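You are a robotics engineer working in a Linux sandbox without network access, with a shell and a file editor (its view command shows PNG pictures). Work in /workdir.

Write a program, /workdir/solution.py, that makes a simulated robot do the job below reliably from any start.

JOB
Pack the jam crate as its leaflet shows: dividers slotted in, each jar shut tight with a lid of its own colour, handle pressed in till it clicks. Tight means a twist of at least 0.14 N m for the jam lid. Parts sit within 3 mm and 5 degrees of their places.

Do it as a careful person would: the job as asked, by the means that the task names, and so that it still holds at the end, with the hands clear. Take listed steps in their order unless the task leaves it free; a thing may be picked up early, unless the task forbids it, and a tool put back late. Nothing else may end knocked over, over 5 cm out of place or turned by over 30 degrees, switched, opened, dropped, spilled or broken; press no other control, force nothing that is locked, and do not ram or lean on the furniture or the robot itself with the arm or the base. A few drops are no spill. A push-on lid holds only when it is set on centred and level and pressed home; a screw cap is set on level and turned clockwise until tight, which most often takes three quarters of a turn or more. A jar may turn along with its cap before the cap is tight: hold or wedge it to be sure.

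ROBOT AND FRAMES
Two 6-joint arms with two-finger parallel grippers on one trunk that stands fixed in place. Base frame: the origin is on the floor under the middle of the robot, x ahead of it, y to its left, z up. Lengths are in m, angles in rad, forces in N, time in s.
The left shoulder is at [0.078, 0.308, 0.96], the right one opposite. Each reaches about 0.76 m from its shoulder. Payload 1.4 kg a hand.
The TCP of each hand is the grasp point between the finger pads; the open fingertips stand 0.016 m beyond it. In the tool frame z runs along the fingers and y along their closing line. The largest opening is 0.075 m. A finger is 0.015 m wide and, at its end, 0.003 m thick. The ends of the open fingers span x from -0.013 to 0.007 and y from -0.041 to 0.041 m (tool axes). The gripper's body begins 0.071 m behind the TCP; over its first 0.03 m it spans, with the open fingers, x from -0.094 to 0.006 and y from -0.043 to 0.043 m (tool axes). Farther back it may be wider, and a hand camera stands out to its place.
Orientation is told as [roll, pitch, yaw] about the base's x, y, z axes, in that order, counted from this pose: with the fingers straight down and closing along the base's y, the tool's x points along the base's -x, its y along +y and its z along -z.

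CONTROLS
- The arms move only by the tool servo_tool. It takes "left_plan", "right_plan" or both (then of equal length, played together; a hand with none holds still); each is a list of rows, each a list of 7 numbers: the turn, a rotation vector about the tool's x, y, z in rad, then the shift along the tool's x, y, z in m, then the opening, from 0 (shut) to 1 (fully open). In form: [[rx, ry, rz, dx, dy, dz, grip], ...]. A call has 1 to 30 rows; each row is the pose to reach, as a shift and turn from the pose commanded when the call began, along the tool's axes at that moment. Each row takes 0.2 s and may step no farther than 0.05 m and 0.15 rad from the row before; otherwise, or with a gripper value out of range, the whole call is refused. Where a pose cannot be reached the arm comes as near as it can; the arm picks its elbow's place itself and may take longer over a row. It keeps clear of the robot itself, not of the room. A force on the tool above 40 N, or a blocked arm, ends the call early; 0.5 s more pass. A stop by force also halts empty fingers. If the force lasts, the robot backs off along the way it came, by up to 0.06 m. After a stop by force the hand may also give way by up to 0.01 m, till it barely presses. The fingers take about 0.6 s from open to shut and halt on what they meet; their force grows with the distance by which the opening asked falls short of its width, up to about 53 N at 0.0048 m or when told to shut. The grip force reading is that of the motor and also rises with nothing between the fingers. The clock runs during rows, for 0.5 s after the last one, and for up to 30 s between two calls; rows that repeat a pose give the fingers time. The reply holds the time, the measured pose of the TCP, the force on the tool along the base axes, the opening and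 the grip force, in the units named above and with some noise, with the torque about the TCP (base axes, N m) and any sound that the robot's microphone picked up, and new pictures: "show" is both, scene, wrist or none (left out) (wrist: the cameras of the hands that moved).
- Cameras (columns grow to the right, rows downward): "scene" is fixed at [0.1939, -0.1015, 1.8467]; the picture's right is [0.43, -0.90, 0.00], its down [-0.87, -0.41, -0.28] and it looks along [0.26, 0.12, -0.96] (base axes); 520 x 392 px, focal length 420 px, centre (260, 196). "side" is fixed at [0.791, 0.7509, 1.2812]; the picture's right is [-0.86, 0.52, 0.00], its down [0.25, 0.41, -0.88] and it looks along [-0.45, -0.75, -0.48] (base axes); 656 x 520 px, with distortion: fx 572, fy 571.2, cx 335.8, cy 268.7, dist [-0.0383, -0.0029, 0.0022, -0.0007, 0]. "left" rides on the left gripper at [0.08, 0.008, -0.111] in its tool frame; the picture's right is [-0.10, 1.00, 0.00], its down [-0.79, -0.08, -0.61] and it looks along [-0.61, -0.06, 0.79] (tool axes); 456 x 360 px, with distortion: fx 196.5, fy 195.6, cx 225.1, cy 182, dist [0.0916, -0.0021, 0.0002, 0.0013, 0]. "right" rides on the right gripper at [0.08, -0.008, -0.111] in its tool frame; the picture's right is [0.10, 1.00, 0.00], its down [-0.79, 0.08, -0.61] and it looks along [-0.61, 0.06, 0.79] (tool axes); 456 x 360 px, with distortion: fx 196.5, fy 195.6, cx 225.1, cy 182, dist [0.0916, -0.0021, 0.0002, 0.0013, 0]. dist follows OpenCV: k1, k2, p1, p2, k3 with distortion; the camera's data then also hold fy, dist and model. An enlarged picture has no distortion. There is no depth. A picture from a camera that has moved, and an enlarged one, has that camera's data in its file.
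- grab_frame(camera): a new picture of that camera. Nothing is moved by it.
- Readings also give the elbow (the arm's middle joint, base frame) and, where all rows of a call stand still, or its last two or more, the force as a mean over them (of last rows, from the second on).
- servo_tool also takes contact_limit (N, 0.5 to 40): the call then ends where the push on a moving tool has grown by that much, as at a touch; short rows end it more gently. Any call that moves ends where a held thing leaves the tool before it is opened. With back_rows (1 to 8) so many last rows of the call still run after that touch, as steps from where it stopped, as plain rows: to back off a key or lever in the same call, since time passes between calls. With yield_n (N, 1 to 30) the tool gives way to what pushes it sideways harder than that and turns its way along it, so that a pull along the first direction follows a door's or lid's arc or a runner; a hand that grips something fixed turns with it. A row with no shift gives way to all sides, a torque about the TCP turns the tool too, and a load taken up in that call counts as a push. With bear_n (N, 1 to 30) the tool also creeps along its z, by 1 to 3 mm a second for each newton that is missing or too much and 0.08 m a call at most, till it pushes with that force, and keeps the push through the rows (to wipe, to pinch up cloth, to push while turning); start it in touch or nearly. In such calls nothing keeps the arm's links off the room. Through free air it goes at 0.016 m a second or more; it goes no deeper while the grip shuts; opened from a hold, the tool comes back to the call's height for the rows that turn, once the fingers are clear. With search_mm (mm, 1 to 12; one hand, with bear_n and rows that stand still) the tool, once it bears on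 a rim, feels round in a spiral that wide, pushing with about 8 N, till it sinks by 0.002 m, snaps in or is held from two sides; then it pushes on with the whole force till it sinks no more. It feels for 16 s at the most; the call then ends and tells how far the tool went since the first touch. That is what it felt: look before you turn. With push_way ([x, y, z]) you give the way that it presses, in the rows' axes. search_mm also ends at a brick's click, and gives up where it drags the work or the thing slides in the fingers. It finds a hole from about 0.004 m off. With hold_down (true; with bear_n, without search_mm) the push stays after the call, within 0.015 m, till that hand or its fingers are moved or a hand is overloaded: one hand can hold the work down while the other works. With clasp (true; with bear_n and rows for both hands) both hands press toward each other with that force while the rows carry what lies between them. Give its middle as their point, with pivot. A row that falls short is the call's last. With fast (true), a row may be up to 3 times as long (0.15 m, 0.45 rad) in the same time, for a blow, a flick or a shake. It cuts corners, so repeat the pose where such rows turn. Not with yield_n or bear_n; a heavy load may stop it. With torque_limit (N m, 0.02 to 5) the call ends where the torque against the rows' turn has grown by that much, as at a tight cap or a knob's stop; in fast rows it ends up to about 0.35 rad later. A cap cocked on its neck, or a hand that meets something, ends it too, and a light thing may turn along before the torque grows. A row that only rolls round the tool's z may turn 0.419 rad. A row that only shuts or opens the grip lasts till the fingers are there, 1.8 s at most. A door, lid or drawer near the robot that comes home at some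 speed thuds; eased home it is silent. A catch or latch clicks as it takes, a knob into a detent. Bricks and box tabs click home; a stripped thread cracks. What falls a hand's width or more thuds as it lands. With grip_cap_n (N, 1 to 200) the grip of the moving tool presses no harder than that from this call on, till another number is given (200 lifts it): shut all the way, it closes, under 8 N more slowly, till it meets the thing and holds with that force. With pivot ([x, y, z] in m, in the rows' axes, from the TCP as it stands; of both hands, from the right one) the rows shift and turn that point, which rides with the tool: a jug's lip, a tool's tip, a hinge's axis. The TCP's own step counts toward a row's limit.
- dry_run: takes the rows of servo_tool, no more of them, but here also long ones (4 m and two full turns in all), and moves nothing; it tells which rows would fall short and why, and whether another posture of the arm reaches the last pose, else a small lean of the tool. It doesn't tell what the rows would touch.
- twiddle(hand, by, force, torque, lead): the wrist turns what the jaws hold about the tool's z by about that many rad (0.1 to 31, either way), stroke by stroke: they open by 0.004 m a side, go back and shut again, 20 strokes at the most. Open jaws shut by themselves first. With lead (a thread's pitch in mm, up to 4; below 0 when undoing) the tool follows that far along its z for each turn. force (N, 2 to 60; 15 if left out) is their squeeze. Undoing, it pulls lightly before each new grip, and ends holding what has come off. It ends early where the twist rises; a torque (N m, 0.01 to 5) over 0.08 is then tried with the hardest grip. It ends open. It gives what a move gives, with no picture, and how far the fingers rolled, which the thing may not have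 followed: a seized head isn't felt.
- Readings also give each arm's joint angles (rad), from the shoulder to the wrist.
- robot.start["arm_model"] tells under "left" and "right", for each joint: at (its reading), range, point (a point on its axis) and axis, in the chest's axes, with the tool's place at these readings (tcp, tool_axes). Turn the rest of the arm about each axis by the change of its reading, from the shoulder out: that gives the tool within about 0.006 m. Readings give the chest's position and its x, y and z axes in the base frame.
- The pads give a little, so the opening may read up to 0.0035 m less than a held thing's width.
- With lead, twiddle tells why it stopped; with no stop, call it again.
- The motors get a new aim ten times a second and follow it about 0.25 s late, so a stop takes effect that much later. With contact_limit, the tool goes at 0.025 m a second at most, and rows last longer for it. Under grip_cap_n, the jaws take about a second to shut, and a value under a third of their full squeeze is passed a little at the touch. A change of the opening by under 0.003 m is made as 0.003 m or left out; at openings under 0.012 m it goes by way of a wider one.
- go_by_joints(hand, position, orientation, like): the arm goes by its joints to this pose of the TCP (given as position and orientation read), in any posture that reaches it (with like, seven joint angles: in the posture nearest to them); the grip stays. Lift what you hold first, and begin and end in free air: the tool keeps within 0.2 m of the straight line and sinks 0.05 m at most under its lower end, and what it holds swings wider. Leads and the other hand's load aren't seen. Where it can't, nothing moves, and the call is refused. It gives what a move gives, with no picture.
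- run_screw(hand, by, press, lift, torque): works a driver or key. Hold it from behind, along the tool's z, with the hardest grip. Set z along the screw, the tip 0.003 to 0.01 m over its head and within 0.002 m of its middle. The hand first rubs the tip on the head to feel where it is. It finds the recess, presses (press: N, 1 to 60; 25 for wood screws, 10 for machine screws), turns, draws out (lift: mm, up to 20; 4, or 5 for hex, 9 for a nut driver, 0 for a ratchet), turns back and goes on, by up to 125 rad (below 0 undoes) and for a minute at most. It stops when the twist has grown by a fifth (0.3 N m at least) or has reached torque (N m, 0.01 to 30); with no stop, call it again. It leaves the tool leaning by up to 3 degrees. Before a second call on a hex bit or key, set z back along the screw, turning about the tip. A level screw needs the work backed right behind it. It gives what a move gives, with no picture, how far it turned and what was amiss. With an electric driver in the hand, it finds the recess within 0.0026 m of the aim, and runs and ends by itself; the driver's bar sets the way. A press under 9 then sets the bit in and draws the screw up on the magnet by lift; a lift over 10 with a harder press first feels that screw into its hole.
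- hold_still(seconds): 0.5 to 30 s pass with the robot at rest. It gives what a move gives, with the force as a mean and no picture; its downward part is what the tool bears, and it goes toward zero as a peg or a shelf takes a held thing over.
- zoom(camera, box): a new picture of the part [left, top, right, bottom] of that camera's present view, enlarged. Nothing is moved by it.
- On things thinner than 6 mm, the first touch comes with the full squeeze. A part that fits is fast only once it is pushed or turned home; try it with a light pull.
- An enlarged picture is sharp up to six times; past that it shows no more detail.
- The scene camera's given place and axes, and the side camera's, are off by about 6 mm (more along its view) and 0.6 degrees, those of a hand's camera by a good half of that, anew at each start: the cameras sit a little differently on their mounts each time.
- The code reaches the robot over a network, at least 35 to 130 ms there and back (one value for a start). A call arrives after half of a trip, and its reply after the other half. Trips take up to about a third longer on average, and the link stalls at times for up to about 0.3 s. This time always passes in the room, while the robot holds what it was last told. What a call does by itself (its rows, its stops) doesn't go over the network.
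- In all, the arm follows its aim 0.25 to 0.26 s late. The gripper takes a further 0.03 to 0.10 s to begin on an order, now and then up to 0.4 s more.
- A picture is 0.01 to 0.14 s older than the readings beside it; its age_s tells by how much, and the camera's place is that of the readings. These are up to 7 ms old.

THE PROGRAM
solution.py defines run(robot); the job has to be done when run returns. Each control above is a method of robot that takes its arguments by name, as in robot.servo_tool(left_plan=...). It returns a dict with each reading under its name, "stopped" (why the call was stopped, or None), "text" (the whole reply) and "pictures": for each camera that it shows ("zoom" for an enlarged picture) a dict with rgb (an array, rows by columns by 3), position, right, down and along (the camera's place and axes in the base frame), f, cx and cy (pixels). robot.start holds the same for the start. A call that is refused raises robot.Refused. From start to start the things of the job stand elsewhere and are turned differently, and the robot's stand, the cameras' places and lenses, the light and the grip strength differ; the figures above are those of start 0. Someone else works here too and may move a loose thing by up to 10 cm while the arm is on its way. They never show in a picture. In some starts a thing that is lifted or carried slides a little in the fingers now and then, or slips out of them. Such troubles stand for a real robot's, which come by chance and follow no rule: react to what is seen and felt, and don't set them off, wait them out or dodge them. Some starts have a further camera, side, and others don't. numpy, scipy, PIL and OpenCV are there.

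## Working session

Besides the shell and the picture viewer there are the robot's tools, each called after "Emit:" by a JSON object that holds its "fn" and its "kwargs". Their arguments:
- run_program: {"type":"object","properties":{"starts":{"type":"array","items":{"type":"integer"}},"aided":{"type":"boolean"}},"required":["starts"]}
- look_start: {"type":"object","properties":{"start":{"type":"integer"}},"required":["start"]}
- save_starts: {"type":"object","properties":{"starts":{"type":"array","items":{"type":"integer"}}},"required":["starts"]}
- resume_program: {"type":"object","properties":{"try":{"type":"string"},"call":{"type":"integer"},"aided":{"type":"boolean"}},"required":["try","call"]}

Start 0 reads:
t: 0.0
left_position: [0.2871, 0.4261, 1.0105]
left_orientation: [0.003, -0.007, 0.004]
left_wrist_force: [-0.5, -0.8, 0.5]
left_wrist_torque: [0.02, -0.01, 0.02]
left_grip_width: 0.075
left_grasp_force: 0.1
left_joint angles: [-0.436, 0.099, 0.0, 1.597, 1.436, 1.573, -0.433]
left_elbow: [0.1019, 0.3199, 1.2229]
right_position: [0.2333, -0.494, 0.9989]
right_orientation: [-0.017, -0.003, -0.003]
right_wrist_force: [0.5, -0.1, -0.5]
right_wrist_torque: [-0.01, -0.01, 0.0]
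right_grip_width: 0.075
right_grasp_force: 0.1
right_joint angles: [-0.723, 0.061, 0.0, 1.688, 1.379, 1.583, -0.719]
right_elbow: [0.087, -0.324, 1.2229]
chest position: [0.0001, 0.0001, 0.9601]
chest axes: [[1.0, 0.0, 0.0], [0.0, 1.0, 0.0], [0.0, 0.0, 1.0]]
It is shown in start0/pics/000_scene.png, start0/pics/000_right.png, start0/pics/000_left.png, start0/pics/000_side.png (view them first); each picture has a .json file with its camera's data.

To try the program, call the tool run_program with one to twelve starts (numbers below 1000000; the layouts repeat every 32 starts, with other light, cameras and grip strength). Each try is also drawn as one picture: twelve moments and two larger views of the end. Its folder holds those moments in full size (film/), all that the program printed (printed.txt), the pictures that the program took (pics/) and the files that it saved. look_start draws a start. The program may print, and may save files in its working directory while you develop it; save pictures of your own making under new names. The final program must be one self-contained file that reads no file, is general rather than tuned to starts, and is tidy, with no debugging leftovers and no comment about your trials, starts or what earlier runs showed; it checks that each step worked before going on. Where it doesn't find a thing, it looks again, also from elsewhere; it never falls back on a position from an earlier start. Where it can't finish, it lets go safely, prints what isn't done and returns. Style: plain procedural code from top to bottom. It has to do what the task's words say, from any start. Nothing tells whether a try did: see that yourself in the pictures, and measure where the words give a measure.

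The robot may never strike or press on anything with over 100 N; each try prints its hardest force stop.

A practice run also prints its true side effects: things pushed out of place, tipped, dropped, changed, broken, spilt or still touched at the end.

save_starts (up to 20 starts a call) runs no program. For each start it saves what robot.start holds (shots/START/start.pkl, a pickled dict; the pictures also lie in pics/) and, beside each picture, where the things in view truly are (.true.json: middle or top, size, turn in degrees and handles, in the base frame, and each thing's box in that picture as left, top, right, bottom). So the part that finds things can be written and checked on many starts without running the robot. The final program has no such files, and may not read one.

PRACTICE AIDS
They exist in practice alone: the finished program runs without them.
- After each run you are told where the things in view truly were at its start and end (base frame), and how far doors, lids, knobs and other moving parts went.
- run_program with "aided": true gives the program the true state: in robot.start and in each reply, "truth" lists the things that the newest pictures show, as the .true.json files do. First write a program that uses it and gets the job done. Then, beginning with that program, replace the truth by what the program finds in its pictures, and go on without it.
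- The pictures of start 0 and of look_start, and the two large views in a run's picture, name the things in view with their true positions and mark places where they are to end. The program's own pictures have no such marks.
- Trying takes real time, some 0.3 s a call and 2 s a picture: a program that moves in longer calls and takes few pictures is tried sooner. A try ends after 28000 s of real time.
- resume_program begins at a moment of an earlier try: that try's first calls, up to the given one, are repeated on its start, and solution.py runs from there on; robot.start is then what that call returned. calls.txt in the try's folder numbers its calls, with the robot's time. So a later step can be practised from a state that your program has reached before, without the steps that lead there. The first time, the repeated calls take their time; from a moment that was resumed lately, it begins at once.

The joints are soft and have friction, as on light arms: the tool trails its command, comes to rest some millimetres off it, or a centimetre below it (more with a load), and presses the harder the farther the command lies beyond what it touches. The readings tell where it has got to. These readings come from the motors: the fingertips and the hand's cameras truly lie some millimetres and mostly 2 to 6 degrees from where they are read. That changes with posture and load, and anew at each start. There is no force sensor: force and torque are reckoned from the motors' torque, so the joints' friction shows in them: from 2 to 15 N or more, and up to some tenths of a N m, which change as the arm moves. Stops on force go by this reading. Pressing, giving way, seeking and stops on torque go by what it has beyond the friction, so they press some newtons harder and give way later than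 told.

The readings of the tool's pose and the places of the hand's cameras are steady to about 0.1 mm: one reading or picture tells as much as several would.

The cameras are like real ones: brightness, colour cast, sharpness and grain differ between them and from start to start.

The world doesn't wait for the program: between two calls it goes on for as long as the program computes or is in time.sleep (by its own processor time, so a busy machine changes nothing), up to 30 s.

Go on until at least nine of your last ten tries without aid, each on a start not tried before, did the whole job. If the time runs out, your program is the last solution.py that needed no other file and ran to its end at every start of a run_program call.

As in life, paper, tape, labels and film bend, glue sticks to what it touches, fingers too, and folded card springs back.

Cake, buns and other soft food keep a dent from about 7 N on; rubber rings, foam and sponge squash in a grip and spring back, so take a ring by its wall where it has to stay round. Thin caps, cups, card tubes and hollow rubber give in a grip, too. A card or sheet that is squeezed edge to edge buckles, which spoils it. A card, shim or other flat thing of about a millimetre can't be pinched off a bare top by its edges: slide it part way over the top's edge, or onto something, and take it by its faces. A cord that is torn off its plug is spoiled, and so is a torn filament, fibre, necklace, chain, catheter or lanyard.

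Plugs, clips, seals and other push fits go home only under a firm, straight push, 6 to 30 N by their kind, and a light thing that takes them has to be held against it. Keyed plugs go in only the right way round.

```bash
cd /workdir; ls -laR . | head -50; nproc; free -g; python3 -V; pip list 2>/dev/null
```

```text
.:
total 16
drwxr-xr-x  4 agent agent 4096 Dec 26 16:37 .
drwxr-xr-x 22 root  root  4096 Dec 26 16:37 ..
drwxr-xr-x  2 agent agent 4096 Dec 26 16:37 pics
drwxr-xr-x  3 agent agent 4096 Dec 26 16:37 start0

./pics:
total 8
drwxr-xr-x 2 agent agent 4096 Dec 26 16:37 .
drwxr-xr-x 4 agent agent 4096 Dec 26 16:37 ..

./start0:
total 12
drwxr-xr-x 3 agent agent 4096 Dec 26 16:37 .
drwxr-xr-x 4 agent agent 4096 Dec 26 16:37 ..
drwxr-xr-x 2 agent agent 4096 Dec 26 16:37 pics

./start0/pics:
total 1344
drwxr-xr-x 2 agent agent   4096 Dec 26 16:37 .
drwxr-xr-x 3 agent agent   4096 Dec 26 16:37 ..
-rw-r--r-- 1 agent agent    275 Jan  1  1970 000_left.json
-rw-r--r-- 1 agent agent 261601 Jan  1  1970 000_left.png
-rw-r--r-- 1 agent agent    276 Jan  1  1970 000_right.json
-rw-r--r-- 1 agent agent 258765 Jan  1  1970 000_right.png
-rw-r--r-- 1 agent agent    197 Jan  1  1970 000_scene.json
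-rw-r--r-- 1 agent agent 336027 Jan  1  1970 000_scene.png
-rw-r--r-- 1 agent agent    275 Jan  1  1970 000_side.json
-rw-r--r-- 1 agent agent 484121 Jan  1  1970 000_side.png
2
               total        used        free      shared  buff/cache   available
Mem:               3           0           3           0           0           3
Swap:              0           0           0
Python 3.13.15
```

View /workdir/start0/pics/000_scene.png

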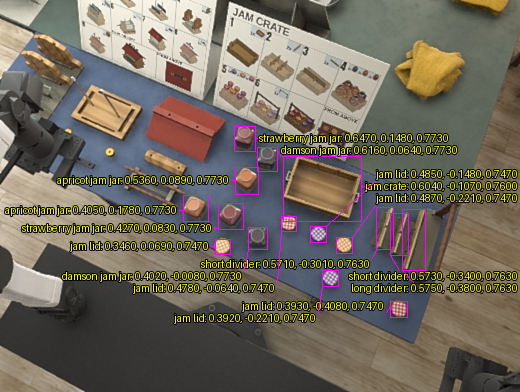

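View /workdir/start0/pics/000_side.png

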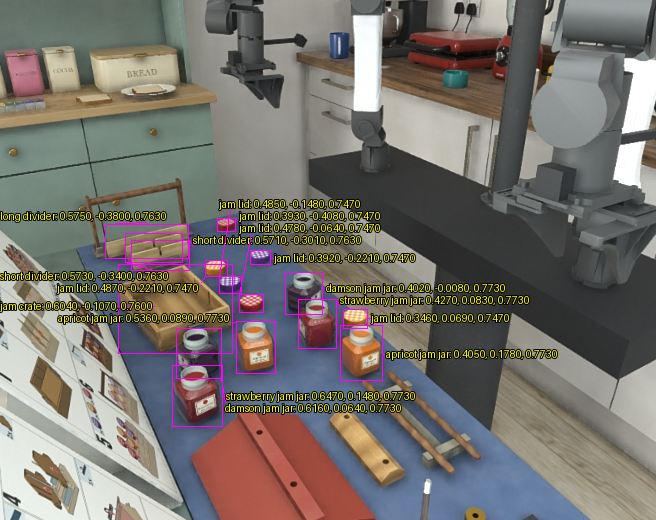

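View /workdir/start0/pics/000_left.png

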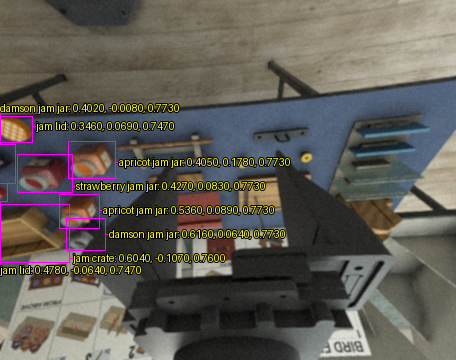

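View /workdir/start0/pics/000_right.png

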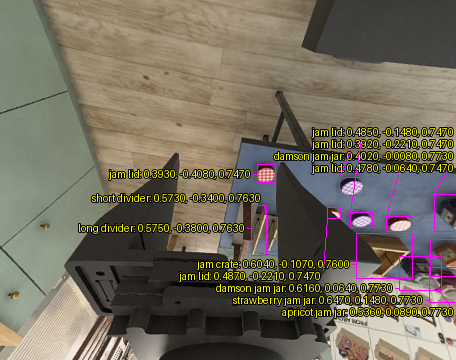

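Emit:
{"fn": "save_starts", "kwargs": {"starts": [0,1,2,3,4,5,6,7,8,9,10,11,12,13,14,15]}}

```text
shots/0: start.pkl, pics/000_scene.true.json, pics/000_right.true.json, pics/000_left.true.json, pics/000_side.true.json
shots/1: start.pkl, pics/000_scene.true.json, pics/000_right.true.json, pics/000_left.true.json, pics/000_side.true.json
shots/2: start.pkl, pics/000_scene.true.json, pics/000_right.true.json, pics/000_left.true.json, pics/000_side.true.json
shots/3: start.pkl, pics/000_scene.true.json, pics/000_right.true.json, pics/000_left.true.json, pics/000_side.true.json
shots/4: start.pkl, pics/000_scene.true.json, pics/000_right.true.json, pics/000_left.true.json, pics/000_side.true.json
shots/5: start.pkl, pics/000_scene.true.json, pics/000_right.true.json, pics/000_left.true.json, pics/000_side.true.json
shots/6: start.pkl, pics/000_scene.true.json, pics/000_right.true.json, pics/000_left.true.json, pics/000_side.true.json
shots/7: start.pkl, pics/000_scene.true.json, pics/000_right.true.json, pics/000_left.true.json, pics/000_side.true.json
shots/8: start.pkl, pics/000_scene.true.json, pics/000_right.true.json, pics/000_left.true.json, pics/000_side.true.json
shots/9: start.pkl, pics/000_scene.true.json, pics/000_right.true.json, pics/000_left.true.json, pics/000_side.true.json
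shots/10: start.pkl, pics/000_scene.true.json, pics/000_right.true.json, pics/000_left.true.json, pics/000_side.true.json
shots/11: start.pkl, pics/000_scene.true.json, pics/000_right.true.json, pics/000_left.true.json, pics/000_side.true.json
shots/12: start.pkl, pics/000_scene.true.json, pics/000_right.true.json, pics/000_left.true.json, pics/000_side.true.json
shots/13: start.pkl, pics/000_scene.true.json, pics/000_right.true.json, pics/000_left.true.json, pics/000_side.true.json
shots/14: start.pkl, pics/000_scene.true.json, pics/000_right.true.json, pics/000_left.true.json, pics/000_side.true.json
shots/15: start.pkl, pics/000_scene.true.json, pics/000_right.true.json, pics/000_left.true.json, pics/000_side.true.json
```

```bash
cd /workdir; cat start0/pics/*.json; echo; python3 -c "
import numpy, scipy, cv2, PIL; print(numpy.__version__, scipy.__version__, cv2.__version__, PIL.__version__)"
cat > solution.py <<'EOF'
import numpy as np, pickle
from PIL import Image
def run(robot):
    s = robot.start
    for k, v in s.items():
        if k != 'pictures':
            print(k, v)
    for k, p in s['pictures'].items():
        print(k, {a: b for a, b in p.items() if a != 'rgb'})
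    boxes = [[210,0,400,150],[220,20,310,90],[290,30,390,110],[210,60,300,130],[280,85,380,155],[270,140,370,230],[360,190,460,280],[170,110,290,260]]
    for i, b in enumerate(boxes):
        r = robot.zoom(camera='scene', box=b)
        p = r['pictures']['zoom']
        print(p['rgb'].shape, {a: b for a, b in p.items() if a != 'rgb'})
    for b in [[70,160,220,280],[100,250,250,370],[160,260,400,440],[0,240,200,520]]:
        r = robot.zoom(camera='side', box=b)
        p = r['pictures']['zoom']
        print(p['rgb'].shape, {a: b for a, b in p.items() if a != 'rgb'})
    print(r['text'])
EOF
```

```text
{"position": [0.2055, 0.433, 1.1212], "right": [0.0943, 0.9956, 0.0047], "down": [0.783, -0.0772, 0.6172], "along": [0.6148, -0.0544, -0.7868], "f": 196.5, "cx": 225.1, "cy": 182.0, "fy": 195.6, "dist": [0.0916, -0.0021, 0.0002, 0.0013, 0], "model": "radial", "age_s": 0.043}{"position": [0.1523, -0.4989, 1.1096], "right": [-0.0936, 0.9954, -0.0178], "down": [0.7856, 0.0848, 0.6129], "along": [0.6116, 0.0433, -0.79], "f": 196.5, "cx": 225.1, "cy": 182.0, "fy": 195.6, "dist": [0.0916, -0.0021, 0.0002, 0.0013, 0], "model": "radial", "age_s": 0.037}{"position": [0.1939, -0.1015, 1.8467], "right": [0.4297, -0.903, 0.0], "down": [-0.8656, -0.4119, -0.2847], "along": [0.2571, 0.1223, -0.9586], "f": 420.2, "cx": 260.0, "cy": 196.0, "age_s": 0.03}{"position": [0.791, 0.7509, 1.2812], "right": [-0.8561, 0.5168, 0.0], "down": [0.2474, 0.4098, -0.878], "along": [-0.4537, -0.7516, -0.4787], "f": 572.0, "cx": 335.8, "cy": 268.7, "fy": 571.2, "dist": [-0.0383, -0.0029, 0.0022, -0.0007, 0], "model": "radial", "age_s": 0.04}
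2.3.5 1.16.1 4.12.0 12.3.0
```

Emit:
{"fn": "run_program", "kwargs": {"starts": [0], "aided": true}}

```text
start 0: the program ran to its end; ended at 1 s after 12 calls; force stops 0; side effects: none; picture: runs/002_start0/film.png
truly, at the start (base frame, m): jam crate middle [0.604, -0.107, 0.76], turned -84.0 degrees; short divider middle [0.571, -0.301, 0.763], turned 3.0 degrees; short divider middle [0.573, -0.34, 0.763], turned 3.0 degrees; long divider middle [0.575, -0.38, 0.763], turned 3.0 degrees; strawberry jam jar middle [0.427, 0.083, 0.773], turned -98.0 degrees; strawberry jam jar middle [0.647, 0.148, 0.773], turned 8.0 degrees; apricot jam jar middle [0.536, 0.089, 0.773], turned -10.0 degrees; apricot jam jar middle [0.405, 0.178, 0.773], turned 179.0 degrees; damson jam jar middle [0.616, 0.064, 0.773], turned -76.0 degrees; damson jam jar middle [0.402, -0.008, 0.773], turned 26.0 degrees; jam lid middle [0.478, -0.064, 0.747], turned -73.0 degrees; jam lid middle [0.393, -0.408, 0.747], turned -166.0 degrees; jam lid middle [0.346, 0.069, 0.747], turned -41.0 degrees; jam lid middle [0.487, -0.221, 0.747], turned 148.0 degrees; jam lid middle [0.392, -0.221, 0.747], turned -11.0 degrees; jam lid middle [0.485, -0.148, 0.747], turned -23.0 degrees
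truly, at the end (base frame, m): jam crate middle [0.604, -0.107, 0.76], turned -84.0 degrees; short divider middle [0.571, -0.301, 0.763], turned 3.0 degrees; short divider middle [0.573, -0.34, 0.763], turned 3.0 degrees; long divider middle [0.575, -0.38, 0.763], turned 3.0 degrees; strawberry jam jar middle [0.427, 0.083, 0.773], turned -98.0 degrees; strawberry jam jar middle [0.647, 0.148, 0.773], turned 8.0 degrees; apricot jam jar middle [0.536, 0.089, 0.773], turned -10.0 degrees; apricot jam jar middle [0.405, 0.178, 0.773], turned 179.0 degrees; damson jam jar middle [0.616, 0.064, 0.773], turned -76.0 degrees; damson jam jar middle [0.402, -0.008, 0.773], turned 26.0 degrees; jam lid middle [0.478, -0.064, 0.747], turned -73.0 degrees; jam lid middle [0.393, -0.408, 0.747], turned -166.0 degrees; jam lid middle [0.346, 0.069, 0.747], turned -41.0 degrees; jam lid middle [0.487, -0.221, 0.747], turned 148.0 degrees; jam lid middle [0.392, -0.221, 0.747], turned -11.0 degrees; jam lid middle [0.485, -0.148, 0.747], turned -23.0 degrees
1.8467]), 'right': array([ 0.4297, -0.903 ,  0.    ]), 'down': array([-0.8656, -0.4119, -0.2847]), 'along': array([ 0.2571,  0.1223, -0.9586]), 'f': 2058.9, 'cx': -132.0, 'cy': 813.4, 'age_s': 0.042}
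(392, 520, 3) {'position': array([ 0.1939, -0.1015,  1.8467]), 'right': array([ 0.4297, -0.903 ,  0.    ]), 'down': array([-0.8656, -0.4119, -0.2847]), 'along': array([ 0.2571,  0.1223, -0.9586]), 'f': 2353.0, 'cx': 288.0, 'cy': 761.6, 'age_s': 0.035}
(392, 520, 3) {'position': array([ 0.1939, -0.1015,  1.8467]), 'right': array([ 0.4297, -0.903 ,  0.    ]), 'down': array([-0.8656, -0.4119, -0.2847]), 'along': array([ 0.2571,  0.1223, -0.9586]), 'f': 2185.0, 'cx': -104.0, 'cy': 591.2, 'age_s': 0.052}
(392, 520, 3) {'position': array([ 0.1939, -0.1015,  1.8467]), 'right': array([ 0.4297, -0.903 ,  0.    ]), 'down': array([-0.8656, -0.4119, -0.2847]), 'along': array([ 0.2571,  0.1223, -0.9586]), 'f': 1830.1, 'cx': -1.3, 'cy': 243.9, 'age_s': 0.045}
(392, 520, 3) {'position': array([ 0.1939, -0.1015,  1.8467]), 'right': array([ 0.4297, -0.903 ,  0.    ]), 'down': array([-0.8656, -0.4119, -0.2847]), 'along': array([ 0.2571,  0.1223, -0.9586]), 'f': 1830.1, 'cx': -393.3, 'cy': 26.1, 'age_s': 0.048}
(392, 520, 3) {'position': array([ 0.1939, -0.1015,  1.8467]), 'right': array([ 0.4297, -0.903 ,  0.    ]), 'down': array([-0.8656, -0.4119, -0.2847]), 'along': array([ 0.2571,  0.1223, -0.9586]), 'f': 1098.1, 'cx': 338.4, 'cy': 224.7, 'age_s': 0.041}
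(521, 656, 3) {'position': array([0.791 , 0.7509, 1.2812]), 'right': array([-0.8561,  0.5168,  0.    ]), 'down': array([ 0.2474,  0.4098, -0.878 ]), 'along': array([-0.4537, -0.7516, -0.4787]), 'f': 2450.2, 'cx': 1151.0, 'cy': 472.5, 'age_s': 0.044}
(521, 656, 3) {'position': array([0.791 , 0.7509, 1.2812]), 'right': array([-0.8561,  0.5168,  0.    ]), 'down': array([ 0.2474,  0.4098, -0.878 ]), 'along': array([-0.4537, -0.7516, -0.4787]), 'f': 2464.1, 'cx': 1023.7, 'cy': 82.0, 'age_s': 0.037}
(521, 656, 3) {'position': array([0.791 , 0.7509, 1.2812]), 'right': array([-0.8561,  0.5168,  0.    ]), 'down': array([ 0.2474,  0.4098, -0.878 ]), 'along': array([-0.4537, -0.7516, -0.4787]), 'f': 1556.4, 'cx': 480.6, 'cy': 38.2, 'age_s': 0.03}
(521, 656, 3) {'position': array([0.791 , 0.7509, 1.2812]), 'right': array([-0.8561,  0.5168,  0.    ]), 'down': array([ 0.2474,  0.4098, -0.878 ]), 'along': array([-0.4537, -0.7516, -0.4787]), 'f': 1043.6, 'cx': 636.0, 'cy': 53.8, 'age_s': 0.033}
1.82 times; it has an f, cx and cy of its own
```

```bash
cd /workdir; ls -R runs/002_start0 | head -60; head -c 9000 runs/002_start0/printed.txt; cat shots/0/pics/000_scene.true.json
```

```text
runs/002_start0:
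calls.txt
film
film.png
pics
printed.txt
solution.py

runs/002_start0/film:
00_0s.png
01_0s.png
02_0s.png
03_0s.png
04_0s.png
05_0s.png
06_1s.png
07_1s.png
08_1s.png
09_1s.png
10_1s.png
11_1s.png

runs/002_start0/pics:
000_left.json
000_left.png
000_right.json
000_right.png
000_scene.json
000_scene.png
000_side.json
000_side.png
001_zoom.json
001_zoom.png
002_zoom.json
002_zoom.png
003_zoom.json
003_zoom.png
004_zoom.json
004_zoom.png
005_zoom.json
005_zoom.png
006_zoom.json
006_zoom.png
007_zoom.json
007_zoom.png
008_zoom.json
008_zoom.png
009_zoom.json
009_zoom.png
010_zoom.json
010_zoom.png
011_zoom.json
011_zoom.png
012_zoom.json
012_zoom.png
stopped None
text t: 0.0
left_position: [0.2871, 0.4261, 1.0105]
left_orientation: [0.003, -0.007, 0.004]
left_wrist_force: [-0.5, -0.8, 0.5]
left_wrist_torque: [0.02, -0.01, 0.02]
left_grip_width: 0.075
left_grasp_force: 0.1
left_joint angles: [-0.436, 0.099, 0.0, 1.597, 1.436, 1.573, -0.433]
left_elbow: [0.1019, 0.3199, 1.2229]
right_position: [0.2333, -0.494, 0.9989]
right_orientation: [-0.017, -0.003, -0.003]
right_wrist_force: [0.5, -0.1, -0.5]
right_wrist_torque: [-0.01, -0.01, 0.0]
right_grip_width: 0.075
right_grasp_force: 0.1
right_joint angles: [-0.723, 0.061, 0.0, 1.688, 1.379, 1.583, -0.719]
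right_elbow: [0.087, -0.324, 1.2229]
chest position: [0.0001, 0.0001, 0.9601]
chest axes: [[1.0, 0.0, 0.0], [0.0, 1.0, 0.0], [0.0, 0.0, 1.0]]
t 0.0
left_position [0.2871, 0.4261, 1.0105]
left_orientation [0.003, -0.007, 0.004]
left_wrist_force [-0.5, -0.8, 0.5]
left_wrist_torque [0.02, -0.01, 0.02]
left_grip_width 0.075
left_grasp_force 0.1
left_joint angles [-0.436, 0.099, 0.0, 1.597, 1.436, 1.573, -0.433]
left_elbow [0.1019, 0.3199, 1.2229]
right_position [0.2333, -0.494, 0.9989]
right_orientation [-0.017, -0.003, -0.003]
right_wrist_force [0.5, -0.1, -0.5]
right_wrist_torque [-0.01, -0.01, 0.0]
right_grip_width 0.075
right_grasp_force 0.1
right_joint angles [-0.723, 0.061, 0.0, 1.688, 1.379, 1.583, -0.719]
right_elbow [0.087, -0.324, 1.2229]
chest position [0.0001, 0.0001, 0.9601]
chest axes [[1.0, 0.0, 0.0], [0.0, 1.0, 0.0], [0.0, 0.0, 1.0]]
truth [{'name': 'jam crate', 'centre': [0.604, -0.107, 0.76], 'size': [0.201, 0.125, 0.04], 'yaw': -84.0, 'tilt': 0, 'foot_top_z': [0.74, 0.78]}, {'name': 'short divider', 'centre': [0.571, -0.301, 0.763], 'size': [0.114, 0.004, 0.034], 'yaw': 3.0, 'tilt': 0, 'foot_top_z': [0.746, 0.78]}, {'name': 'short divider', 'centre': [0.573, -0.34, 0.763], 'size': [0.114, 0.004, 0.034], 'yaw': 3.0, 'tilt': 0, 'foot_top_z': [0.746, 0.78]}, {'name': 'long divider', 'centre': [0.575, -0.38, 0.763], 'size': [0.17, 0.004, 0.034], 'yaw': 3.0, 'tilt': 0, 'foot_top_z': [0.746, 0.78]}, {'name': 'strawberry jam jar', 'centre': [0.427, 0.083, 0.773], 'size': [0.05, 0.05, 0.066], 'yaw': -98.0, 'tilt': 0, 'foot_top_z': [0.74, 0.806]}, {'name': 'strawberry jam jar', 'centre': [0.647, 0.148, 0.773], 'size': [0.05, 0.05, 0.066], 'yaw': 8.0, 'tilt': 0, 'foot_top_z': [0.74, 0.806]}, {'name': 'apricot jam jar', 'centre': [0.536, 0.089, 0.773], 'size': [0.05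, 0.05, 0.066], 'yaw': -10.0, 'tilt': 0, 'foot_top_z': [0.74, 0.806]}, {'name': 'apricot jam jar', 'centre': [0.405, 0.178, 0.773], 'size': [0.05, 0.05, 0.066], 'yaw': 179.0, 'tilt': 0, 'foot_top_z': [0.74, 0.806]}, {'name': 'damson jam jar', 'centre': [0.616, 0.064, 0.773], 'size': [0.05, 0.05, 0.066], 'yaw': -76.0, 'tilt': 0, 'foot_top_z': [0.74, 0.806]}, {'name': 'damson jam jar', 'centre': [0.402, -0.008, 0.773], 'size': [0.05, 0.05, 0.066], 'yaw': 26.0, 'tilt': 0, 'foot_top_z': [0.74, 0.806]}, {'name': 'jam lid', 'centre': [0.478, -0.064, 0.747], 'size': [0.04, 0.04, 0.014], 'yaw': -73.0, 'tilt': 0, 'foot_top_z': [0.74, 0.754]}, {'name': 'jam lid', 'centre': [0.393, -0.408, 0.747], 'size': [0.04, 0.04, 0.014], 'yaw': -166.0, 'tilt': 0, 'foot_top_z': [0.74, 0.754]}, {'name': 'jam lid', 'centre': [0.346, 0.069, 0.747], 'size': [0.04, 0.04, 0.014], 'yaw': -41.0, 'tilt': 0, 'foot_top_z': [0.74, 0.754]}, {'name': 'jam lid', 'centre': [0.487, -0.221, 0.747], 'size': [0.04, 0.04, 0.014], 'yaw': 148.0, 'tilt': 0, 'foot_top_z': [0.74, 0.754]}, {'name': 'jam lid', 'centre': [0.392, -0.221, 0.747], 'size': [0.04, 0.04, 0.014], 'yaw': -11.0, 'tilt': 0, 'foot_top_z': [0.74, 0.754]}, {'name': 'jam lid', 'centre': [0.485, -0.148, 0.747], 'size': [0.04, 0.04, 0.014], 'yaw': -23.0, 'tilt': 0, 'foot_top_z': [0.74, 0.754]}]
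arm_model {'left': {'at': [-0.43563, 0.10001, 0.0, 1.59767, 1.43606, 1.57184, -0.43197], 'range': [[-2.58309, 3.01942], [-1.53589, 2.05949], [0.0, 0.0], [0.03491, 3.05433], [-1.53589, 1.53589], [0.03491, 3.10669], [-2.05949, 2.05949]], 'point': [[0.06, 0.3, -0.0409], [0.0781, 0.3084, 0.0], [0.0781, 0.3084, 0.0], [0.102, 0.3195, 0.2627], [0.3293, 0.4253, 0.2912], [0.3656, 0.4422, 0.2175], [0.33, 0.4257, 0.1819]], 'axis': [[0.0, 0.0, -1.0], [-0.4219, 0.9066, 0.0], [0.0, 0.0, 0.0], [-0.4219, 0.9066, 0.0], [-0.4219, 0.9066, 0.0], [0.9066, 0.4219, 0.0078], [-0.0066, -0.0042, 1.0]], 'slides': [False, False, False, False, False, False, False], 'tcp': [0.2869, 0.4261, 0.0506], 'tool_axes': [[-1.0, -0.0036, -0.0066], [-0.0036, 1.0, 0.0042], [0.0066, 0.0042, -1.0]]}, 'right': {'at': [-0.72309, 0.06161, 0.0, 1.68686, 1.37916, 1.58232, -0.7196], 'range': [[-2.58309, 3.01942], [-1.53589, 2.05949], [0.0, 0.0], [0.03491, 3.05433], [-1.53589, 1.53589], [0.03491, 3.10669], [-2.05949, 2.05949]], 'point': [[0.06, -0.3, -0.0409], [0.075, -0.3132, 0.0], [0.075, -0.3132, 0.0], [0.0872, -0.324, 0.2635], [0.276, -0.4906, 0.2792], [0.3063, -0.5174, 0.2058], [0.2768, -0.4919, 0.1699]], 'axis': [[0.0, 0.0, 1.0], [0.6616, 0.7498, 0.0], [0.0, 0.0, 0.0], [0.6616, 0.7498, 0.0], [0.6616, 0.7498, 0.0], [-0.7497, 0.6616, -0.0137], [0.0027, -0.0177, -0.9998]], 'slides': [False, False, False, False, False, False, False], 'tcp': [0.2332, -0.494, 0.0388], 'tool_axes': [[-1.0, 0.0034, -0.0028], [0.0034, 0.9998, -0.0177], [0.0027, -0.0177, -0.9998]]}}
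scene {'position': array([ 0.1939, -0.1015,  1.8467]), 'right': array([ 0.4297, -0.903 ,  0.    ]), 'down': array([-0.8656, -0.4119, -0.2847]), 'along': array([ 0.2571,  0.1223, -0.9586]), 'f': 420.2, 'cx': 260.0, 'cy': 196.0, 'age_s': 0.03}
right {'position': array([ 0.1523, -0.4989,  1.1096]), 'right': array([-0.0936,  0.9954, -0.0178]), 'down': array([0.7856, 0.0848, 0.6129]), 'along': array([ 0.6116,  0.0433, -0.79  ]), 'f': 196.5, 'cx': 225.1, 'cy': 182.0, 'fy': 195.6, 'dist': array([ 0.0916, -0.0021,  0.0002,  0.0013,  0.    ]), 'model': 'radial', 'age_s': 0.037}
left {'position': array([0.2055, 0.433 , 1.1212]), 'right': array([0.0943, 0.9956, 0.0047]), 'down': array([ 0.783 , -0.0772,  0.6172]), 'along': array([ 0.6148, -0.0544, -0.7868]), 'f': 196.5, 'cx': 225.1, 'cy': 182.0, 'fy': 195.6, 'dist': array([ 0.0916, -0.0021,  0.0002,  0.0013,  0.    ]), 'model': 'radial', 'age_s': 0.043}
side {'position': array([0.791 , 0.7509, 1.2812]), 'right': array([-0.8561,  0.5168,  0.    ]), 'down': array([ 0.2474,  0.4098, -0.878 ]), 'along': array([-0.4537, -0.7516, -0.4787]), 'f': 572.0, 'cx': 335.8, 'cy': 268.7, 'fy': 571.2, 'dist': array([-0.0383, -0.0029,  0.0022, -0.0007,  0.    ]), 'model': 'radial', 'age_s': 0.04}
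(392, 520, 3) {'position': array([ 0.1939, -0.1015,  1.8467]), 'right': array([ 0.4297, -0.903 ,  0.    ]), 'down': array([-0.8656, -0.4119, -0.2847]), 'along': array([ 0.2571,  0.1223, -0.9586]), 'f': 1098.1, 'cx': 142.4, 'cy': 512.2, 'age_s': 0.056}
(392, 520, 3) {'position': array([ 0.1939, -0.1015,  1.8467]), 'right': array([ 0.4297, -0.903 ,  0.    ]), 'down': array([-0.8656, -0.4119, -0.2847]), 'along': array([ 0.2571,  0.1223, -0.9586]), 'f': 2353.0, 'cx': 232.0, 'cy': 985.6, 'age_s': 0.039}
(392, 520, 3) {'position': array([ 0.1939, -0.1015,  1.8467]), 'right': array([ 0.4297, -0.903 ,  0.    ]), 'down': array([-0.8656, -0.4119, -0.2847]), 'along': array([ 0.2571,  0.1223, -0.9586]), 'f': 2058.9, 'cx': -132.0, 'cy': 813.4, 'age_s': 0.042}
(392, 520, 3) {'position': array([ 0.1939, -0.1015,  1.8467]), 'right': array([ 0.4297, -0.903 ,  0.    ]), 'down': array([-0.8656, -0.4119, -0.2847]), 'along': array([ 0.2571,  0.1223, -0.9586]), 'f': 2353.0, 'cx': 288.0, 'cy': 761.6, 'age_s': 0.035}
(392, 520, 3) {'position': array([ 0.1939, -0.1015,  1.8467]), 'right': array([ 0.4297, -0.903 ,  0.    ]), 'down': array([-0.8656, -0.4119, -0.2847]), 'along': array([ 0.2571,  0.1223, -0.9586]), 'f': 2185.0, 'cx': -104.0, 'cy': 591.2, 'age_s': 0.052}
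(392, 520, 3) {'position': array([ 0.1939, -0.1015,  1.8467]), 'right': array([ 0.4297, -0.903 ,  0.    ]), 'down': array([-0.8656, -0.4119, -0.2847]), 'along': array([ 0.2571,  0.1223, -0.9586]), 'f': 1830.1, 'cx': -1.3, 'cy': 243.9, 'age_s': 0.045}
(392, 520, 3) {'position': array([ 0.1939, -0.1015,  1.8467]), 'right': array([ 0.4297, -0.903 ,  0.    ]), 'down': array([-0.8656, -0.4119, -0.2847]), 'along': array([ 0.2571,  0.1223, -0.9586]), 'f': 1830.1, 'cx': -393.3, 'cy': 26.1, 'age_s': 0.048}
(392, 520, 3) {'position': array([ 0.1939, -0.1015,  1.8467]), 'right': array([ 0.4297, -0.903 ,  0.    ]), 'down': array([-0.8656, -0.4119, -0.2847]), 'along': array([ 0.2571,  0.1223, -0.9586]), 'f': 1098.1, 'cx': 338.4, 'cy': 224.7, 'age_s': 0.041}
(521, 656, 3) {'position': array([0.791 , 0.7509, 1.2812]), 'right': array([-0.8561,  0.5168,  0.    ]), 'down': array([ 0.2474,  0.4098, -0.878 ]), 'along': array([-0.4537, -0.7516, -0.4787]), 'f': 2450.2, 'cx': 1151.0, 'cy': 472.5, 'age_s': 0.044}
(521, 656, 3) {'position': array([0.791 , 0.7509, 1.2812]), 'right': array([-0.8561,  0.5168,  0.    ]), 'down': array([ 0.2474,  0.4098, -0.878 ]), 'along': array([-0.4537, -0.7516, -0.4787]), 'f': 2464.1, 'cx': 1{"time_s": 0.0, "things": [{"name": "jam crate", "centre": [0.604, -0.107, 0.76], "size": [0.201, 0.125, 0.04], "yaw": -84.0, "tilt": 0, "foot_top_z": [0.74, 0.78], "box": [283, 156, 361, 221]}, {"name": "short divider", "centre": [0.571, -0.301, 0.763], "size": [0.114, 0.004, 0.034], "yaw": 3.0, "tilt": 0, "foot_top_z": [0.746, 0.78], "box": [376, 207, 393, 249]}, {"name": "short divider", "centre": [0.573, -0.34, 0.763], "size": [0.114, 0.004, 0.034], "yaw": 3.0, "tilt": 0, "foot_top_z": [0.746, 0.78], "box": [390, 213, 408, 255]}, {"name": "long divider", "centre": [0.575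, -0.38, 0.763], "size": [0.17, 0.004, 0.034], "yaw": 3.0, "tilt": 0, "foot_top_z": [0.746, 0.78], "box": [402, 209, 425, 270]}, {"name": "strawberry jam jar", "centre": [0.427, 0.083, 0.773], "size": [0.05, 0.05, 0.066], "yaw": -98.0, "tilt": 0, "foot_top_z": [0.74, 0.806], "box": [218, 203, 243, 229]}, {"name": "strawberry jam jar", "centre": [0.647, 0.148, 0.773], "size": [0.05, 0.05, 0.066], "yaw": 8.0, "tilt": 0, "foot_top_z": [0.74, 0.806], "box": [234, 126, 255, 151]}, {"name": "apricot jam jar", "centre": [0.536, 0.089, 0.773], "size": [0.05, 0.05, 0.066], "yaw": -10.0, "tilt": 0, "foot_top_z": [0.74, 0.806], "box": [235, 167, 258, 194]}, {"name": "apricot jam jar", "centre": [0.405, 0.178, 0.773], "size": [0.05, 0.05, 0.066], "yaw": 179.0, "tilt": 0, "foot_top_z": [0.74, 0.806], "box": [183, 195, 208, 221]}, {"name": "damson jam jar", "centre": [0.616, 0.064, 0.773], "size": [0.05, 0.05, 0.066], "yaw": -76.0, "tilt": 0, "foot_top_z": [0.74, 0.806], "box": [257, 147, 277, 171]}, {"name": "damson jam jar", "centre": [0.402, -0.008, 0.773], "size": [0.05, 0.05, 0.066], "yaw": 26.0, "tilt": 0, "foot_top_z": [0.74, 0.806], "box": [248, 227, 267, 249]}, {"name": "jam lid", "centre": [0.478, -0.064, 0.747], "size": [0.04, 0.04, 0.014], "yaw": -73.0, "tilt": 0, "foot_top_z": [0.74, 0.754], "box": [281, 216, 296, 231]}, {"name": "jam lid", "centre": [0.393, -0.408, 0.747], "size": [0.04, 0.04, 0.014], "yaw": -166.0, "tilt": 0, "foot_top_z": [0.74, 0.754], "box": [390, 301, 407, 317]}, {"name": "jam lid", "centre": [0.346, 0.069, 0.747], "size": [0.04, 0.04, 0.014], "yaw": -41.0, "tilt": 0, "foot_top_z": [0.74, 0.754], "box": [215, 239, 230, 254]}, {"name": "jam lid", "centre": [0.487, -0.221, 0.747], "size": [0.04, 0.04, 0.014], "yaw": 148.0, "tilt": 0, "foot_top_z": [0.74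, 0.754], "box": [336, 237, 352, 253]}, {"name": "jam lid", "centre": [0.392, -0.221, 0.747], "size": [0.04, 0.04, 0.014], "yaw": -11.0, "tilt": 0, "foot_top_z": [0.74, 0.754], "box": [322, 270, 338, 286]}, {"name": "jam lid", "centre": [0.485, -0.148, 0.747], "size": [0.04, 0.04, 0.014], "yaw": -23.0, "tilt": 0, "foot_top_z": [0.74, 0.754], "box": [310, 226, 326, 242]}]}
```

View /workdir/runs/002_start0/film.png

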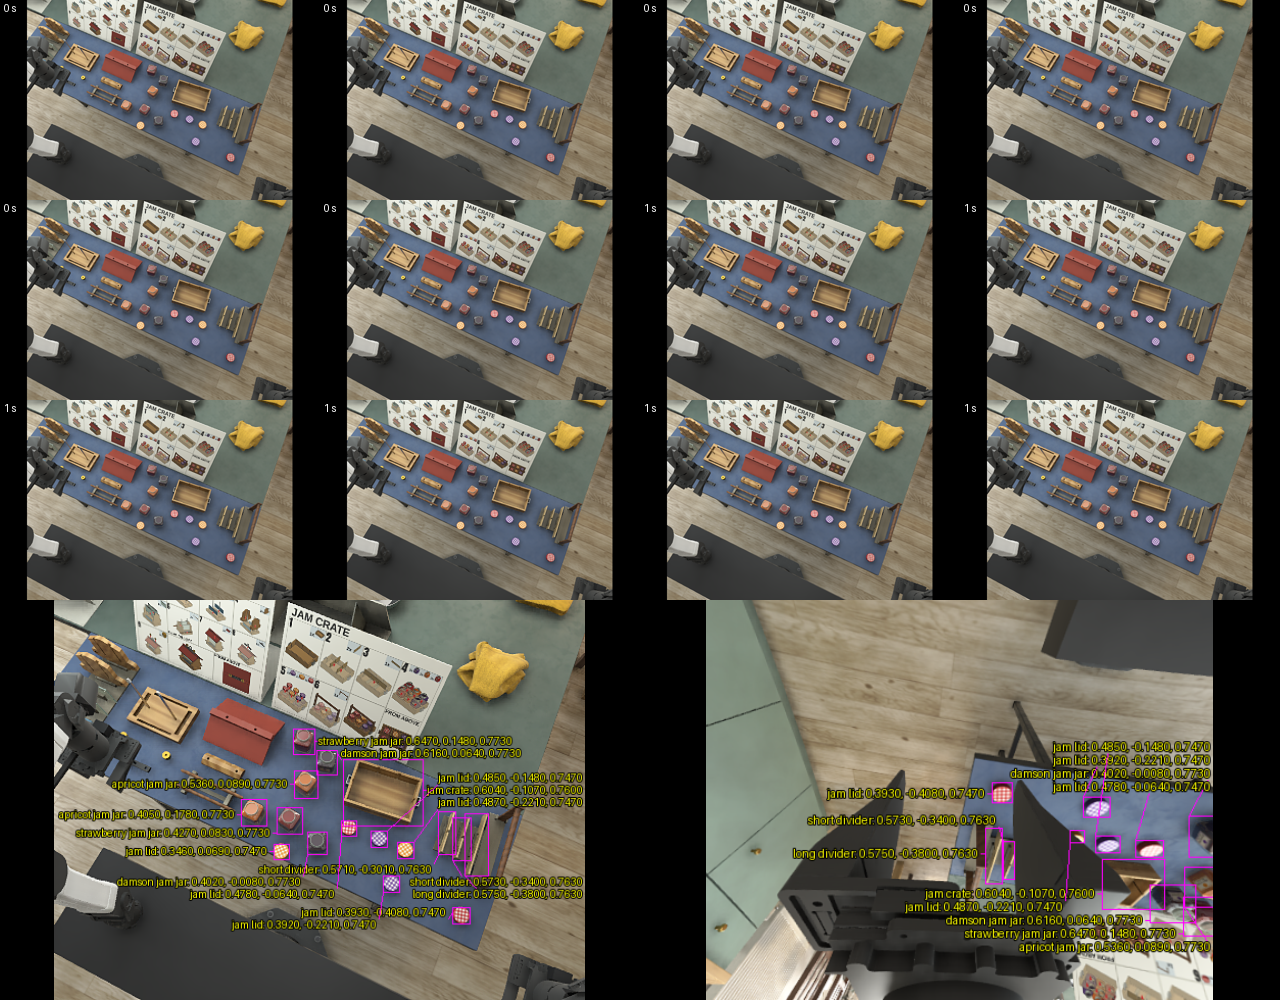

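```bash
cd /workdir; cat > mont.py <<'EOF'
import sys, cv2, numpy as np
def mont(files, out, cols=2, scale=1.0, label=True):
    ims=[cv2.imread(f) if isinstance(f,str) else f for f in files]
    h=max(i.shape[0] for i in ims); w=max(i.shape[1] for i in ims)
    rows=(len(ims)+cols-1)//cols
    M=np.zeros((rows*h,cols*w,3),np.uint8)
    for k,i in enumerate(ims):
        r,c=divmod(k,cols); M[r*h:r*h+i.shape[0],c*w:c*w+i.shape[1]]=i
        if label and isinstance(files[k],str):
            cv2.putText(M,'/'.join(files[k].split('/')[-3:]).replace('/pics','').replace('.png',''),(c*w+2,r*h+12),0,0.4,(0,255,255),1)
    if scale!=1: M=cv2.resize(M,None,fx=scale,fy=scale,interpolation=cv2.INTER_AREA if scale<1 else cv2.INTER_CUBIC)
    cv2.imwrite(out,M)
if __name__=='__main__':
    mont(sys.argv[4:],sys.argv[1],int(sys.argv[2]),float(sys.argv[3]))
EOF
mkdir -p v; P=runs/002_start0/pics; python3 mont.py v/a.png 2 1.3 $P/00[2-5]_zoom.png;  python3 mont.py v/b.png 2 1 $P/00[6-7]_zoom.png $P/009_zoom.png $P/010_zoom.png
```

```text
(no output)
```

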